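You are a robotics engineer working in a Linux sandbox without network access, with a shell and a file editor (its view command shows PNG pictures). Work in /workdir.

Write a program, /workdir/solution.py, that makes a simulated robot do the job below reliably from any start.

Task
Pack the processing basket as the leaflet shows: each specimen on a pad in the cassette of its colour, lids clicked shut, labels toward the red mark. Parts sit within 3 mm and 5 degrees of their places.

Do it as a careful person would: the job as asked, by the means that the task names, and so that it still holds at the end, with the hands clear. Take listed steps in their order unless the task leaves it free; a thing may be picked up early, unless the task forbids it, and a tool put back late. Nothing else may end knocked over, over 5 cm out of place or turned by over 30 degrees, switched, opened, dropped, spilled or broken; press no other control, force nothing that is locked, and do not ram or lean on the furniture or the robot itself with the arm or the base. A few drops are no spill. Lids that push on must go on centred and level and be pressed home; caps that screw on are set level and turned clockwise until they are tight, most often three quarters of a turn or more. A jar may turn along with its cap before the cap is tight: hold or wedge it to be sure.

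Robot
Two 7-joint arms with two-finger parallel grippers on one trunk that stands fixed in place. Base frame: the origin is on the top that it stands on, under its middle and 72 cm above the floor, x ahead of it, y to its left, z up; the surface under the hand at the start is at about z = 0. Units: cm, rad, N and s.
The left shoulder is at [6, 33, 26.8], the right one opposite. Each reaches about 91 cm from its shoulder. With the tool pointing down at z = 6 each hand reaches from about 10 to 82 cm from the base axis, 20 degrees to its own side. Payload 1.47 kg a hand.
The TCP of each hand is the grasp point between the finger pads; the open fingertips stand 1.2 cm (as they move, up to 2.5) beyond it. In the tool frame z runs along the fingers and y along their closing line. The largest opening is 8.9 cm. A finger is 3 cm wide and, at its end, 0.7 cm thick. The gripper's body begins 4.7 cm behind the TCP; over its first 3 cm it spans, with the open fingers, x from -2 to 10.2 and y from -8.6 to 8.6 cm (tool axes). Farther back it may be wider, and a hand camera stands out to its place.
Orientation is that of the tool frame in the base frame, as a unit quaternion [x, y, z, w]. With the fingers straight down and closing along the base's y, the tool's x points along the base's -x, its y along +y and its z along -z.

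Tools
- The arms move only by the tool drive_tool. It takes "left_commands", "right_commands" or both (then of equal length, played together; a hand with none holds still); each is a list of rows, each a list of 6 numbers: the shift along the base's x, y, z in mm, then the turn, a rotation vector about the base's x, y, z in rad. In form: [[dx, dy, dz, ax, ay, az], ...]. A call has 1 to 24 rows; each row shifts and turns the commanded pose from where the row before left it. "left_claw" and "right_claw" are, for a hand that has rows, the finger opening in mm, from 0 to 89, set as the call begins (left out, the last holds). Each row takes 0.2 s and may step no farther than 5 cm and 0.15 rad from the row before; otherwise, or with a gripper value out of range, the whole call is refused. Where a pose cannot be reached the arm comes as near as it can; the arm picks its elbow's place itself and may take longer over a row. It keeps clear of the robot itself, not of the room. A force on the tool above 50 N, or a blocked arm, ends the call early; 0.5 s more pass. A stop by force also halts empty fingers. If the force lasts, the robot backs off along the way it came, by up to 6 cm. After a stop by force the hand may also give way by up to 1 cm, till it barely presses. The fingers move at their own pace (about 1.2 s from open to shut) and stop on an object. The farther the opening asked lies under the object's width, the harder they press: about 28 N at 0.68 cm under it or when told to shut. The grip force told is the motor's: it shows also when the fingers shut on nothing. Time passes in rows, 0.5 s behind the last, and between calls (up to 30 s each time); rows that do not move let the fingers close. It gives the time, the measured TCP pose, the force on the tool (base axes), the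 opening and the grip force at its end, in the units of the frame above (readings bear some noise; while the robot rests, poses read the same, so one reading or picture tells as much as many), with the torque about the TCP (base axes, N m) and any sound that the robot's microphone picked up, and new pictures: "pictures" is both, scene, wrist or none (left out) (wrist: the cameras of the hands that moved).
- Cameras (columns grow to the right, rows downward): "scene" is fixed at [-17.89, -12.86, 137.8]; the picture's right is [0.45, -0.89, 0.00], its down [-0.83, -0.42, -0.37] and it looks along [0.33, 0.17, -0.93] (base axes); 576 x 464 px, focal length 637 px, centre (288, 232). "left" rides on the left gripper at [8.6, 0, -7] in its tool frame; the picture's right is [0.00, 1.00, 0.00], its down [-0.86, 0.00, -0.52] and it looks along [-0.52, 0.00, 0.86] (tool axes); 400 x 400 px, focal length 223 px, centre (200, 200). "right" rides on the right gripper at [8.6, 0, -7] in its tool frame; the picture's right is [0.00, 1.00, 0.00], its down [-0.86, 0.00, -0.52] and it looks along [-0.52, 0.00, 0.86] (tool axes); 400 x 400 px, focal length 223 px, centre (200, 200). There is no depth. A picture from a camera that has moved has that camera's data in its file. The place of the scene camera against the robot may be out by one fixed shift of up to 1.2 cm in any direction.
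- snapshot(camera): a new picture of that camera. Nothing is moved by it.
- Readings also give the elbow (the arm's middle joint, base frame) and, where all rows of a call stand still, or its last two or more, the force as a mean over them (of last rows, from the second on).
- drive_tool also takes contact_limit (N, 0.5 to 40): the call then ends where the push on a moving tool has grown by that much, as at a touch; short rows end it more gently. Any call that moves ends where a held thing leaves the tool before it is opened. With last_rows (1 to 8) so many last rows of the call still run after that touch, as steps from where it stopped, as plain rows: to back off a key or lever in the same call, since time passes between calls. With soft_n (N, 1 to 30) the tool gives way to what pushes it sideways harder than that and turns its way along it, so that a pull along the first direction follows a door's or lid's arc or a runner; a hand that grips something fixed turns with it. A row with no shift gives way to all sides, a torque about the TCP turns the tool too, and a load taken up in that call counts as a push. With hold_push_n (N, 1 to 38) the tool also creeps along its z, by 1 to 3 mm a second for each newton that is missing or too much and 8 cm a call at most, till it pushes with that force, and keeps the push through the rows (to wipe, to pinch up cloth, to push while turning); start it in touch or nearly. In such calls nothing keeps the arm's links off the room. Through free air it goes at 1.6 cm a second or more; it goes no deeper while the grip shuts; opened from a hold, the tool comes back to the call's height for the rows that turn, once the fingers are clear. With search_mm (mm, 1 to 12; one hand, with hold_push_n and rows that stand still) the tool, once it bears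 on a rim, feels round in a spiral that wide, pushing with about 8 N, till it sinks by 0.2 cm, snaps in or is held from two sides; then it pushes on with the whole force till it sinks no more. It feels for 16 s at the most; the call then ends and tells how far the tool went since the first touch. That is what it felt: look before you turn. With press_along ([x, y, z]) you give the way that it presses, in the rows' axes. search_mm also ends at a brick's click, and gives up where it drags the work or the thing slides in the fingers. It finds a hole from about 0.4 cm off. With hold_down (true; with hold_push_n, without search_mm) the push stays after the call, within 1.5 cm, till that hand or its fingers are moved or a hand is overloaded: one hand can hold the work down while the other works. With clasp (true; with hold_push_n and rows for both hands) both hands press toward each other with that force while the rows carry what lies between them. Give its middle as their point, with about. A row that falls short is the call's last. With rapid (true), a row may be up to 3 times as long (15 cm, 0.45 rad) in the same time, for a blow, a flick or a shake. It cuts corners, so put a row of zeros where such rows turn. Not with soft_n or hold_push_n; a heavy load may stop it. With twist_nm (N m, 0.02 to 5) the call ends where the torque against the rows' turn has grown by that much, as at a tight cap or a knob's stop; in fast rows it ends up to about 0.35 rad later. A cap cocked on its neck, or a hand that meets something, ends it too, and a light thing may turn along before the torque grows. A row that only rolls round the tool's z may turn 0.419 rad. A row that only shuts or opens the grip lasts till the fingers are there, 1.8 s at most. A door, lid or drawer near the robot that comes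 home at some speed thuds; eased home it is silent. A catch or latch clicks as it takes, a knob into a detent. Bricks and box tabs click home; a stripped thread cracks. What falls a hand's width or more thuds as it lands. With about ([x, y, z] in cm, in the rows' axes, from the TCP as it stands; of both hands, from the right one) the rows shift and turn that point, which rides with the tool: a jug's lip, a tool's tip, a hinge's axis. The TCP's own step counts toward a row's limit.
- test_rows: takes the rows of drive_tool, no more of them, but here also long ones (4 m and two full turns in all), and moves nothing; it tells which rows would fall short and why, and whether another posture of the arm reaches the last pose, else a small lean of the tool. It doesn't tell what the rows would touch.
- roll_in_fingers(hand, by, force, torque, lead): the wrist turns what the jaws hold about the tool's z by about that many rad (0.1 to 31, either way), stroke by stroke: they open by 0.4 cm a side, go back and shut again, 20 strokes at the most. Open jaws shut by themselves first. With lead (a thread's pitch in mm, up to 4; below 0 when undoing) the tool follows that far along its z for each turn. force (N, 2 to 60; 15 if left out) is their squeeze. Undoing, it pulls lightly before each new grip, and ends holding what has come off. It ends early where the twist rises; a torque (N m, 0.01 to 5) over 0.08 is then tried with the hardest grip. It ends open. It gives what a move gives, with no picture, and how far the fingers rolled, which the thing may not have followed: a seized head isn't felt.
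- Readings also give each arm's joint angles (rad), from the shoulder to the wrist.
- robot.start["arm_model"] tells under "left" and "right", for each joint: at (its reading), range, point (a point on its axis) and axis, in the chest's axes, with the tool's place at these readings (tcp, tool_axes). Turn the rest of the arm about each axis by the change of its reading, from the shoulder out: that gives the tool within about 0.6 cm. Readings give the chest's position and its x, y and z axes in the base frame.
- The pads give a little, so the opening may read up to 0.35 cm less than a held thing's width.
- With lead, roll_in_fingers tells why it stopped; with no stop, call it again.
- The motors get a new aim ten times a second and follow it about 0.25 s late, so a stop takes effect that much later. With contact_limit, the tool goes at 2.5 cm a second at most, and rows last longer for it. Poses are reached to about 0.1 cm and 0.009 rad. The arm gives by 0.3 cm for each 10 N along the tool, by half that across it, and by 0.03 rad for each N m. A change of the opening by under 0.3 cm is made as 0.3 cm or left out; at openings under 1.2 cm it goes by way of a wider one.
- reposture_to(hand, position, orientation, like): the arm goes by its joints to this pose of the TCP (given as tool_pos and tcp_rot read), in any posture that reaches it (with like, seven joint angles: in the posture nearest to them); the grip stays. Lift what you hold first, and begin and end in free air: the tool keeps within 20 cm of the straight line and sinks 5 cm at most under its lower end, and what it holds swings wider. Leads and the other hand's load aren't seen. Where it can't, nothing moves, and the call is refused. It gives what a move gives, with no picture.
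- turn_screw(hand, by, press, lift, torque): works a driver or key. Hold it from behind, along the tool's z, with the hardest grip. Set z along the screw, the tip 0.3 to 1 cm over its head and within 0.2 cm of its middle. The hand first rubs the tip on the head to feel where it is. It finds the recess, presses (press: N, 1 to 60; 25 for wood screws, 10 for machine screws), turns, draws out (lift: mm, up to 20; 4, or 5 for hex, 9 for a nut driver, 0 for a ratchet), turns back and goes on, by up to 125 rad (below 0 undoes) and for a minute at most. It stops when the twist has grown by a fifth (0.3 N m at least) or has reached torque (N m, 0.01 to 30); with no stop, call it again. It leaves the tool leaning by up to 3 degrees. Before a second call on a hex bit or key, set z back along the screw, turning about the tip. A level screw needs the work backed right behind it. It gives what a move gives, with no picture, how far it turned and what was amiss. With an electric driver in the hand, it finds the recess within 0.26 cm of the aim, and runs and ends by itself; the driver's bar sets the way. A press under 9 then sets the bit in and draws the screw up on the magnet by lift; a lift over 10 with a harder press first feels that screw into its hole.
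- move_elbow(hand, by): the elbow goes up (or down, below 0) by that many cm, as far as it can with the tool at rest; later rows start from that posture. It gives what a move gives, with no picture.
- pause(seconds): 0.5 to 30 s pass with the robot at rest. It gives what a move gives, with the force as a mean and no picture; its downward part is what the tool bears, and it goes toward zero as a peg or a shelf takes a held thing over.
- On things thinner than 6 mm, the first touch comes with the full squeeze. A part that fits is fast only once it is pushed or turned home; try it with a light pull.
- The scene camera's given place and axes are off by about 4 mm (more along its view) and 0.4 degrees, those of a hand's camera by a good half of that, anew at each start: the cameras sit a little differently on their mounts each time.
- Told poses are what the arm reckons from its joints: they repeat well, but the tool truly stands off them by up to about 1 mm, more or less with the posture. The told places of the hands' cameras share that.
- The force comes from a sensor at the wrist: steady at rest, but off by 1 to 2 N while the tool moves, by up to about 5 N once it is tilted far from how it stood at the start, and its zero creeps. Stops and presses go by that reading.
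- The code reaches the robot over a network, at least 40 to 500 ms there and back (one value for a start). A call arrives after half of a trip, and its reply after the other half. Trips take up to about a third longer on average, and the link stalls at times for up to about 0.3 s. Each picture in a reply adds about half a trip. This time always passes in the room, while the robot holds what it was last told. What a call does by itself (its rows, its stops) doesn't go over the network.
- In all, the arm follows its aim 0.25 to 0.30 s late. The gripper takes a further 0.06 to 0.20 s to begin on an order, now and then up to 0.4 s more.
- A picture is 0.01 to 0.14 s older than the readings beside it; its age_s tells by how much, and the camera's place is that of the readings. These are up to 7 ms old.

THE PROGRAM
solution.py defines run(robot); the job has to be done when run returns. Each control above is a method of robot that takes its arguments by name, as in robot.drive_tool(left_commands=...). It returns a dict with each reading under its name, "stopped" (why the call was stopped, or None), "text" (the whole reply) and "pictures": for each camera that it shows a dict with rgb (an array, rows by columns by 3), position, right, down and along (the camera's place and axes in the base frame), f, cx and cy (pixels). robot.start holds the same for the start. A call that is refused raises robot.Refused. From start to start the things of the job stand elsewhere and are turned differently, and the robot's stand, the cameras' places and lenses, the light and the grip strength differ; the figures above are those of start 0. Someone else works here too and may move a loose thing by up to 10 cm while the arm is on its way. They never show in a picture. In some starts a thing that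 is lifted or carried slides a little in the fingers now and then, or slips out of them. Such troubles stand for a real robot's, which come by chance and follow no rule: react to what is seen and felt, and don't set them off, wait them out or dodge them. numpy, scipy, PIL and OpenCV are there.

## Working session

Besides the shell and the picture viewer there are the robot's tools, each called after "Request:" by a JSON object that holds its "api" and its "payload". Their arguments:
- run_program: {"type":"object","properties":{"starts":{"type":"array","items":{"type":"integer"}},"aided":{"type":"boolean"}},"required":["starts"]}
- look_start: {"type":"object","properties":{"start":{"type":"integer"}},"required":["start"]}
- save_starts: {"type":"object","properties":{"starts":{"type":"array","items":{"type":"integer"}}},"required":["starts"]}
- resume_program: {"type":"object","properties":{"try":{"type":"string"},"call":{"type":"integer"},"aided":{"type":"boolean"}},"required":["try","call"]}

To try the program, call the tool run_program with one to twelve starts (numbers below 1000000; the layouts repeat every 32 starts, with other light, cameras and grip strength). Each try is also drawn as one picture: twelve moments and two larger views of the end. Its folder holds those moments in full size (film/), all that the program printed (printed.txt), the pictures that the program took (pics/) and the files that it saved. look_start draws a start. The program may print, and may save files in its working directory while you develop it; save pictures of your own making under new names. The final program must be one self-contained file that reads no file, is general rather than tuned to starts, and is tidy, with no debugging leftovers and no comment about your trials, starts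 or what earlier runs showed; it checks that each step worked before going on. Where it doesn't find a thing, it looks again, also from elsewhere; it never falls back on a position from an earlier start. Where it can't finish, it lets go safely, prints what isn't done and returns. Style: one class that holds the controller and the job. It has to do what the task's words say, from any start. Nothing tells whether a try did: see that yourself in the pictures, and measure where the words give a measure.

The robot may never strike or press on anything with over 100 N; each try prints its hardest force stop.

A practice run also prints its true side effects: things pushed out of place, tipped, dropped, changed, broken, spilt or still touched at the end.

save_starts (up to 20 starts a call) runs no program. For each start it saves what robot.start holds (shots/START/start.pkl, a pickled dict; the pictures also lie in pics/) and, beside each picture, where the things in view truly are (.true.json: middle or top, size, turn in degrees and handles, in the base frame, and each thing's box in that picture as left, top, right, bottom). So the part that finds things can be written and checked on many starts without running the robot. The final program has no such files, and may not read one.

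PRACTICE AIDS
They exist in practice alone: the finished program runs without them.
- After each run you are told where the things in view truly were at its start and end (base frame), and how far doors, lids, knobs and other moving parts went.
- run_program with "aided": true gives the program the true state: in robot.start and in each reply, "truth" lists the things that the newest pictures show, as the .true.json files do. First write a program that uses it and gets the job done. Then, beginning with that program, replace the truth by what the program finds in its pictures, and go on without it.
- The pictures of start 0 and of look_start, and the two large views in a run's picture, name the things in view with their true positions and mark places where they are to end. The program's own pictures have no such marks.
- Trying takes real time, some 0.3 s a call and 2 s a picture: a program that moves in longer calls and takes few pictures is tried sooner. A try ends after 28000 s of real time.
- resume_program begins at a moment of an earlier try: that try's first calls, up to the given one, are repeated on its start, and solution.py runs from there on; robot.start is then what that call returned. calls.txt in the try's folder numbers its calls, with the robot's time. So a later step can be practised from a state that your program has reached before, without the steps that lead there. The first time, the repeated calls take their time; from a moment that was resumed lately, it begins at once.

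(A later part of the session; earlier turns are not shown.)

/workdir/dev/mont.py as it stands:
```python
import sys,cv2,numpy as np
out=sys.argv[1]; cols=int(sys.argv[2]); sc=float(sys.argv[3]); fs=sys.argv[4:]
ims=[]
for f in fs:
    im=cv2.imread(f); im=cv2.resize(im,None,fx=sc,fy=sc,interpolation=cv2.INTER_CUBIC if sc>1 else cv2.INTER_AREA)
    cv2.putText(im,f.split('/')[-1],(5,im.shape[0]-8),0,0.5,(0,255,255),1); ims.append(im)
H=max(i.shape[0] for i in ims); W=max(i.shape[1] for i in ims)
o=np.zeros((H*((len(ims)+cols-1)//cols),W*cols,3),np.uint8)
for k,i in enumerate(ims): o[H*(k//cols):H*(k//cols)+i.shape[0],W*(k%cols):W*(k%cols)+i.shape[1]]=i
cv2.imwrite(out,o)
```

```bash
cd /workdir && cut -c1-230 runs/009_start7/printed.txt | grep -v '^left_\|^right_\|^$\|^t:' | head -110; R=runs/009_start7; python3 dev/mont.py /tmp/m1.png 5 1 $R/x_cass_{1,2,3,4,6}.png $R/x_pad_{1,2,3,4,6}.png  $R/x_spec_{1,2,3,4,6}.png $R/x_lid_{2,3,5,6}.png $R/x_pressed.png
```

```text
travel True
basket t 9.6 left [23.98, 11.03, 16.07] F [0.1, -0.3, 0.0] M [0.04, 0.01, 0.0] w 8.89 0.1 q [ 0.52 -0.61  0.37  2.76  0.25  0.98 -0.9 ] stop None {'head pan, tilt': [0.087, 1.091]}
truth processing basket [23.6, 6.6, 3.9] -105.0 0 [0.0, 7.7]
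grip 6.60 t 11.7 left [24.0, 11.02, 15.97] F [0.5, 0.2, 0.2] M [-0.02, 0.07, 0.01] w 6.61 0.0 q [ 0.52 -0.61  0.37  2.76  0.25  0.98 -0.9 ] stop None {'head pan, tilt': [0.087, 1.091]}
travel True
cass_0 t 15.4 left [28.28, 48.73, 11.0] F [-0.1, -0.1, 0.3] M [0.02, -0.02, 0.0] w 6.61 0.0 q [-0.44 -0.52 -0.2   2.88 -0.13  0.77 -0.78] stop None {'head pan, tilt': [0.087, 1.091]}
truth large cassette [32.2, 47.7, 1.3] -90.0 0 [0.4, 2.1]
down t 20.0 left [32.14, 47.66, 3.29] F [0.1, 0.1, 0.3] M [-0.01, 0.0, 0.01] w 6.61 0.0 q [-0.4  -0.12 -0.12  2.86 -0.03  0.4  -0.5 ] stop None {'head pan, tilt': [0.087, 1.091]}
grip 4.50 t 22.6 left [32.15, 47.67, 3.32] F [0.1, 0.1, 0.4] M [0.02, -0.01, 0.01] w 5.21 26.2 q [-0.4  -0.12 -0.12  2.86 -0.03  0.4  -0.5 ] stop None {'head pan, tilt': [0.087, 1.091]}
lifted t 24.5 left [32.15, 47.66, 7.28] F [0.2, 0.1, -0.5] M [-0.01, 0.03, 0.0] w 5.21 25.2 q [-0.41 -0.27 -0.12  2.83 -0.05  0.58 -0.48] stop None {'head pan, tilt': [0.087, 1.091]}
truth large cassette [32.2, 47.6, 5.2] -90.0 0 [4.3, 6.1]
offset [0.05 0.06]
travel True
cass_3 t 29.0 left [19.77, 11.95, 11.19] F [0.5, -0.2, 0.0] M [0.04, 0.07, 0.0] w 5.21 25.0 q [ 0.42 -0.73  0.65  2.92  0.54  0.92  0.32] stop None {'head pan, tilt': [0.087, 1.091]}
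truth large cassette [19.9, 12.0, 8.7] -105.0 2 [7.8, 9.7]
truth processing basket [23.6, 6.6, 3.9] -105.0 0 [0.0, 7.7]
above t 32.2 left [24.51, 10.59, 7.6] F [0.6, 0.0, -0.1] M [0.02, 0.08, 0.01] w 5.21 25.4 q [ 0.22 -0.41  0.74  2.85  0.46  0.65  0.29] stop None {'head pan, tilt': [0.087, 1.091]}
truth large cassette [24.6, 10.6, 5.2] -105.0 2 [4.2, 6.1]
target [24.66 10.56]
STOP t 37.2 left [24.62, 10.54, 5.2] F [0.1, 0.3, 0.5] M [-0.01, 0.07, 0.02] w 5.21 25.2 q [ 0.18 -0.29  0.79  2.86  0.42  0.52  0.32] stop stopped in row 18 (left hand): the force on the tool changed by as much as was asked; the 
placed t 37.2 left [24.62, 10.54, 5.2] F [0.1, 0.3, 0.5] M [-0.01, 0.07, 0.02] w 5.21 25.2 q [ 0.18 -0.29  0.79  2.86  0.42  0.52  0.32] stop stopped in row 18 (left hand): the force on the tool changed by as much as was asked; th
tip z 2.9770728195238845
truth large cassette [24.7, 10.6, 2.8] -105.0 2 [1.8, 3.7]
grip 5.90 t 39.0 left [24.61, 10.53, 5.2] F [-0.1, 0.0, 0.1] M [0.01, -0.01, 0.0] w 5.92 0.1 q [ 0.18 -0.29  0.79  2.86  0.42  0.52  0.32] stop None {'head pan, tilt': [0.087, 1.091]}
truth large cassette [24.7, 10.6, 2.7] -105.0 0 [1.8, 3.5]
travel True
tray t 48.6 right [17.91, -25.1, 28.09] F [0.1, 0.0, 0.1] M [-0.03, 0.03, 0.0] w 8.89 0.0 q [ 0.16 -1.3   0.2   2.7   0.19  1.74  0.25] stop None {'head pan, tilt': [0.087, 1.091]}
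processing basket [23.6, 6.6, 3.9] -105.0
upper tier [42.7, 33.2, 1.7] -90.0
large cassette [24.7, 10.6, 2.7] -105.0
biopsy pad [20.9, -11.1, 1.3] -90.0
inked specimen [28.8, -27.0, 1.3] -90.0
large cassette [22.0, 28.2, 1.3] -90.0
biopsy pad [21.0, -19.1, 1.3] -90.0
inked specimen [28.7, -11.0, 1.3] -90.0
large cassette [21.9, 47.2, 1.3] -90.0
biopsy pad [21.0, -27.1, 1.3] -90.0
inked specimen [28.8, -35.0, 1.3] -90.0
large cassette [21.9, 37.7, 1.3] -90.0
biopsy pad [21.0, -35.1, 1.3] -90.0
inked specimen [28.8, -19.0, 1.3] -90.0
basket cover [32.4, 33.2, 1.8] -90.0
cassette lid [37.0, -11.0, 1.4] -90.0
grip 5.80 t 50.8 right [17.94, -25.09, 28.12] F [0.2, 0.0, 0.1] M [-0.02, 0.04, 0.0] w 5.81 0.1 q [ 0.16 -1.3   0.2   2.7   0.19  1.74  0.25] stop None {'head pan, tilt': [0.087, 1.091]}
travel True
pad_0 t 53.5 right [16.88, -11.13, 11.06] F [0.2, 0.0, 0.0] M [-0.01, 0.02, 0.0] w 5.81 0.2 q [ 0.28 -0.96  0.92  2.91  0.82  1.11  0.48] stop None {'head pan, tilt': [0.087, 1.091]}
truth biopsy pad [20.9, -11.1, 1.3] -90.0 0 [1.1, 1.5]
down t 58.1 right [20.83, -11.1, 3.62] F [0.0, -0.2, 0.2] M [0.02, -0.01, 0.0] w 5.81 0.1 q [ 0.02 -0.47  1.17  2.92  0.84  0.59  0.4 ] stop None {'head pan, tilt': [0.087, 1.091]}
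grip 4.00 t 60.0 right [20.85, -11.1, 3.64] F [0.1, -0.1, 0.5] M [-0.01, 0.02, 0.0] w 4.41 17.9 q [ 0.02 -0.47  1.17  2.92  0.84  0.59  0.4 ] stop None {'head pan, tilt': [0.087, 1.091]}
lifted t 61.9 right [20.91, -11.06, 7.69] F [0.0, -0.1, 0.1] M [0.01, -0.01, 0.0] w 4.41 17.6 q [ 0.13 -0.67  1.    2.9   0.79  0.83  0.41] stop None {'head pan, tilt': [0.087, 1.091]}
truth biopsy pad [21.0, -11.1, 5.3] -90.0 0 [5.1, 5.5]
offset [0.09 0.04]
travel True
pad_3 t 65.6 right [20.34, 11.77, 11.39] F [0.0, -0.1, 0.1] M [0.0, -0.01, -0.01] w 4.41 17.0 q [-0.63 -0.59  1.8   2.16  0.71  0.97  1.02] stop None {'head pan, tilt': [0.087, 1.091]}
truth biopsy pad [20.4, 11.7, 9.0] -105.0 0 [8.8, 9.2]
truth processing basket [23.6, 6.6, 3.9] -105.0 0 [0.0, 7.7]
above t 68.6 right [25.17, 10.4, 8.77] F [-0.1, -0.1, 0.1] M [0.0, -0.01, 0.01] w 4.41 17.8 q [-0.82 -0.62  1.89  2.15  0.76  0.92  0.88] stop None {'head pan, tilt': [0.087, 1.091]}
truth biopsy pad [25.2, 10.4, 6.4] -105.0 0 [6.2, 6.6]
target [25.29 10.39]
STOP t 74.3 right [25.19, 10.47, 5.92] F [-0.1, -0.4, 0.8] M [0.02, 0.0, 0.01] w 4.41 16.9 q [-0.88 -0.67  1.98  2.16  0.83  0.87  0.84] stop stopped in row 22 (right hand): the force on the tool changed by as much as was asked; t
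placed t 74.3 right [25.19, 10.47, 5.92] F [-0.1, -0.4, 0.8] M [0.02, 0.0, 0.01] w 4.41 16.9 q [-0.88 -0.67  1.98  2.16  0.83  0.87  0.84] stop stopped in row 22 (right hand): the force on the tool changed by as much as was asked;
tip z 3.5826548744721616
truth biopsy pad [25.2, 10.4, 3.5] -105.0 0 [3.3, 3.7]
grip 4.90 t 76.1 right [25.19, 10.47, 5.91] F [-0.1, -0.1, 0.0] M [0.0, -0.02, 0.01] w 4.87 0.0 q [-0.88 -0.67  1.98  2.16  0.83  0.87  0.84] stop None {'head pan, tilt': [0.087, 1.091]}
truth biopsy pad [25.4, 10.4, 2.3] -106.0 0 [2.1, 2.5]
grip 5.40 t 81.1 right [20.37, 11.74, 11.48] F [0.1, -0.3, 0.0] M [0.03, 0.01, -0.01] w 5.35 0.0 q [-0.63 -0.6   1.78  2.16  0.72  0.98  1.01] stop None {'head pan, tilt': [0.087, 1.091]}
travel True
spec_0 t 84.0 right [24.69, -11.0, 11.02] F [0.1, -0.1, 0.2] M [0.01, 0.01, 0.01] w 5.35 0.1 q [ 0.01 -0.66  0.92  2.79  0.66  0.91  0.36] stop None {'head pan, tilt': [0.087, 1.091]}
truth inked specimen [28.7, -11.0, 1.3] -90.0 0 [0.9, 1.6]
down t 88.5 right [28.69, -10.96, 3.54] F [0.2, -0.3, 0.3] M [0.04, 0.03, 0.01] w 5.35 0.1 q [-0.4  -0.19  1.25  2.78  0.43  0.46  0.46] stop None {'head pan, tilt': [0.087, 1.091]}
grip 3.50 t 91.0 right [28.7, -10.97, 3.55] F [0.1, -0.4, 0.5] M [0.03, 0.02, 0.01] w 3.81 9.3 q [-0.4  -0.2   1.25  2.78  0.43  0.46  0.46] stop None {'head pan, tilt': [0.087, 1.091]}
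lifted t 92.9 right [28.7, -11.02, 7.53] F [0.0, -0.1, -0.1] M [0.02, 0.0, 0.01] w 3.81 9.3 q [-0.21 -0.41  1.06  2.75  0.58  0.68  0.34] stop None {'head pan, tilt': [0.087, 1.091]}
truth inked specimen [28.7, -11.0, 5.3] -90.0 2 [4.8, 5.7]
offset [ 0.   -0.02]
travel True
spec_3 t 96.8 right [20.44, 11.64, 11.36] F [-0.3, -0.2, 0.1] M [0.01, -0.04, 0.02] w 3.81 9.2 q [-0.65 -0.53  1.83  2.17  0.66  0.93  1.05] stop None {'head pan, tilt': [0.087, 1.091]}
truth inked specimen [20.4, 11.6, 9.0] -105.0 2 [8.6, 9.5]
truth processing basket [23.6, 6.6, 3.9] -105.0 0 [0.0, 7.7]
above t 99.9 right [25.26, 10.36, 8.71] F [0.0, -0.2, 0.1] M [0.03, 0.02, 0.02] w 3.81 8.6 q [-0.85 -0.58  1.93  2.17  0.72  0.89  0.91] stop None {'head pan, tilt': [0.087, 1.091]}
truth inked specimen [25.3, 10.3, 6.4] -100.0 0 [6.0, 6.7]
target [25.29 10.39]
STOP t 105.8 right [25.26, 10.4, 5.97] F [0.0, -0.3, 1.0] M [0.0, 0.01, 0.0] w 3.81 8.8 q [-0.91 -0.62  2.01  2.17  0.79  0.84  0.86] stop stopped in row 23 (right hand): the force on the tool changed by as much as was asked; the 
right
placed t 105.8 right [25.26, 10.4, 5.97] F [0.0, -0.3, 1.0] M [0.0, 0.01, 0.0] w 3.81 8.8 q [-0.91 -0.62  2.01  2.17  0.79  0.84  0.86] stop stopped in row 23 (right hand): the force on the tool changed by as much as was asked; th
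tip z 3.5774068385693556
truth inked specimen [25.3, 10.4, 3.6] -99.0 0 [3.2, 4.0]
grip 4.50 t 107.8 right [25.26, 10.4, 5.96] F [0.0, -0.1, 0.2] M [0.01, 0.01, 0.0] w 4.51 0.1 q [-0.91 -0.62  2.01  2.17  0.79  0.84  0.86] stop None {'head pan, tilt': [0.087, 1.091]}
truth inked specimen [25.3, 10.4, 2.8] -99.0 0 [2.5, 3.2]
grip 6.60 t 113.1 right [20.52, 11.64, 11.44] F [0.1, -0.3, 0.2] M [0.04, 0.01, -0.01] w 6.61 0.1 q [-0.65 -0.55  1.81  2.17  0.67  0.94  1.03] stop None {'head pan, tilt': [0.087, 1.091]}
travel True
lid_0 t 116.3 right [32.97, -11.01, 10.98] F [0.1, -0.3, 0.2] M [0.01, 0.02, 0.01] w 6.61 0.0 q [-0.32 -0.39  1.03  2.62  0.48  0.79  0.32] stop None {'head pan, tilt': [0.087, 1.091]}
truth cassette lid [37.0, -11.0, 1.4] -90.0 0 [1.1, 1.7]
down t 120.8 right [36.95, -11.07, 3.57] F [0.0, -0.2, 0.2] M [0.02, -0.01, 0.01] w 6.61 0.1 q [-0.5   0.22  1.06  2.56 -0.41  0.51  0.92] stop None {'head pan, tilt': [0.087, 1.091]}
grip 4.50 t 124.0 right [36.96, -11.08, 3.58] F [-0.1, -0.3, 0.7] M [0.02, 0.01, 0.01] w 5.21 25.4 q [-0.5   0.22  1.06  2.56 -0.41  0.51  0.92] stop None {'head pan, tilt': [0.087, 1.091]}
lifted t 125.8 right [37.03, -11.0, 7.64] F [-0.1, -0.1, 0.2] M [-0.01, 0.0, 0.0] w 5.21 25.5 q [-0.68 -0.07  1.31  2.56  0.11  0.61  0.53] stop None {'head pan, tilt': [0.087, 1.091]}
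truth cassette lid [37.1, -11.0, 5.4] -90.0 0 [5.1, 5.7]
offset [0.07 0.  ]
travel True
lid_3 t 130.0 right [20.36, 11.69, 11.13] F [0.0, -0.3, 0.3] M [0.02, 0.0, 0.0] w 5.21 25.1 q [-0.68 -0.51  1.86  2.17  0.62  0.92  1.08] stop None {'head pan, tilt': [0.087, 1.091]}
truth cassette lid [20.4, 11.6, 8.9] -105.0 0 [8.6, 9.2]
truth processing basket [23.6, 6.6, 3.9] -105.0 0 [0.0, 7.7]
above t 133.1 right [25.18, 10.32, 8.53] F [-0.1, 0.0, 0.2] M [0.0, 0.0, 0.01] w 5.21 25.2 q [-0.86 -0.56  1.96  2.16  0.69  0.88  0.93] stop None {'head pan, tilt': [0.087, 1.091]}
truth cassette lid [25.2, 10.3, 6.3] -105.0 0 [6.0, 6.6]
target [25.29 10.39]
STOP t 138.5 right [25.22, 10.4, 5.85] F [0.0, 0.0, 1.3] M [0.01, 0.0, 0.01] w 5.21 25.9 q [-0.93 -0.61  2.04  2.17  0.76  0.84  0.89] stop stopped in row 20 (right hand): the force on the tool changed by as much as was asked; the
placed t 138.5 right [25.22, 10.4, 5.85] F [0.0, 0.0, 1.3] M [0.01, 0.0, 0.01] w 5.21 25.9 q [-0.93 -0.61  2.04  2.17  0.76  0.84  0.89] stop stopped in row 20 (right hand): the force on the tool changed by as much as was asked; t
tip z 3.627072819523884
truth cassette lid [25.2, 10.4, 3.6] -105.0 0 [3.3, 3.9]
grip 5.90 t 140.5 right [25.22, 10.39, 5.85] F [0.0, -0.1, 0.3] M [-0.01, -0.01, 0.01] w 5.92 0.0 q [-0.93 -0.61  2.04  2.17  0.76  0.84  0.89] stop None {'head pan, tilt': [0.087, 1.091]}
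truth cassette lid [25.2, 10.4, 3.6] -105.0 0 [3.3, 3.9]
```

View /tmp/m1.png

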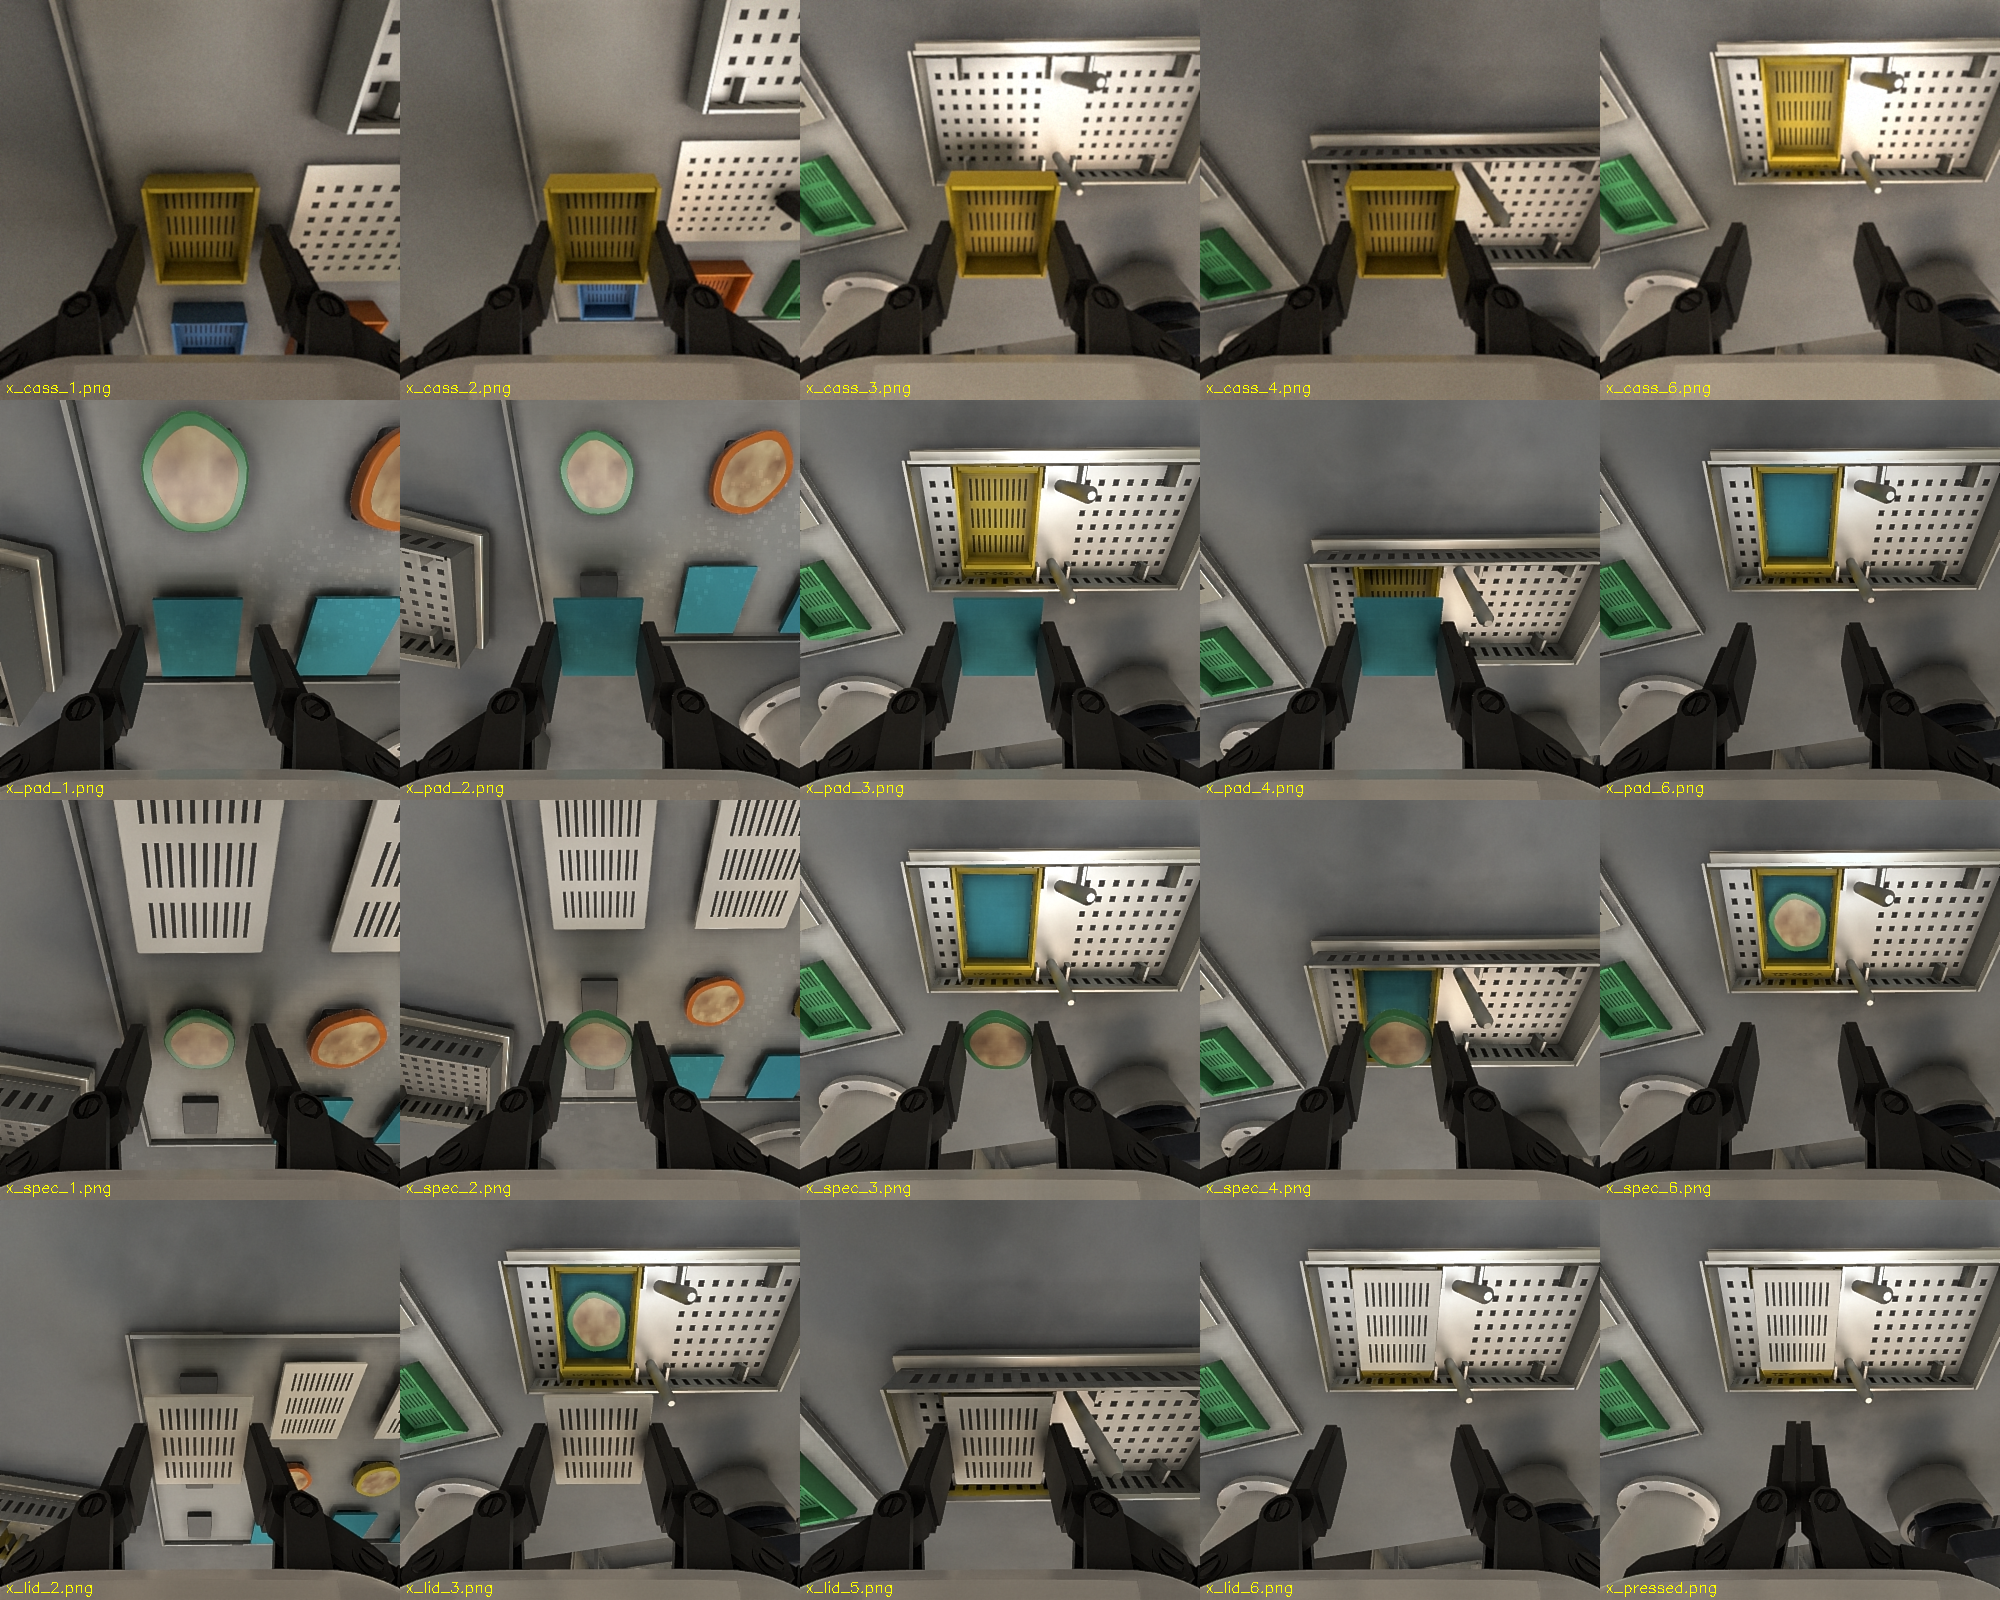

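```bash
cd /workdir && python3 - <<'E'
import cv2,numpy as np
R='runs/009_start7/x_'
def crop(n,y0): return cv2.resize(cv2.imread(R+n+'.png')[y0:y0+130,130:270],None,fx=4,fy=4,interpolation=cv2.INTER_NEAREST)
a=np.hstack([crop(n,165) for n in ('cass_3','pad_3','spec_3')])
b=np.hstack([crop(n,55) for n in ('pad_3','pad_6','spec_6')])
cv2.imwrite('/tmp/m1.png',cv2.convertScaleAbs(np.vstack([a,b]),alpha=1.3))
E
```

```text
(no output)
```

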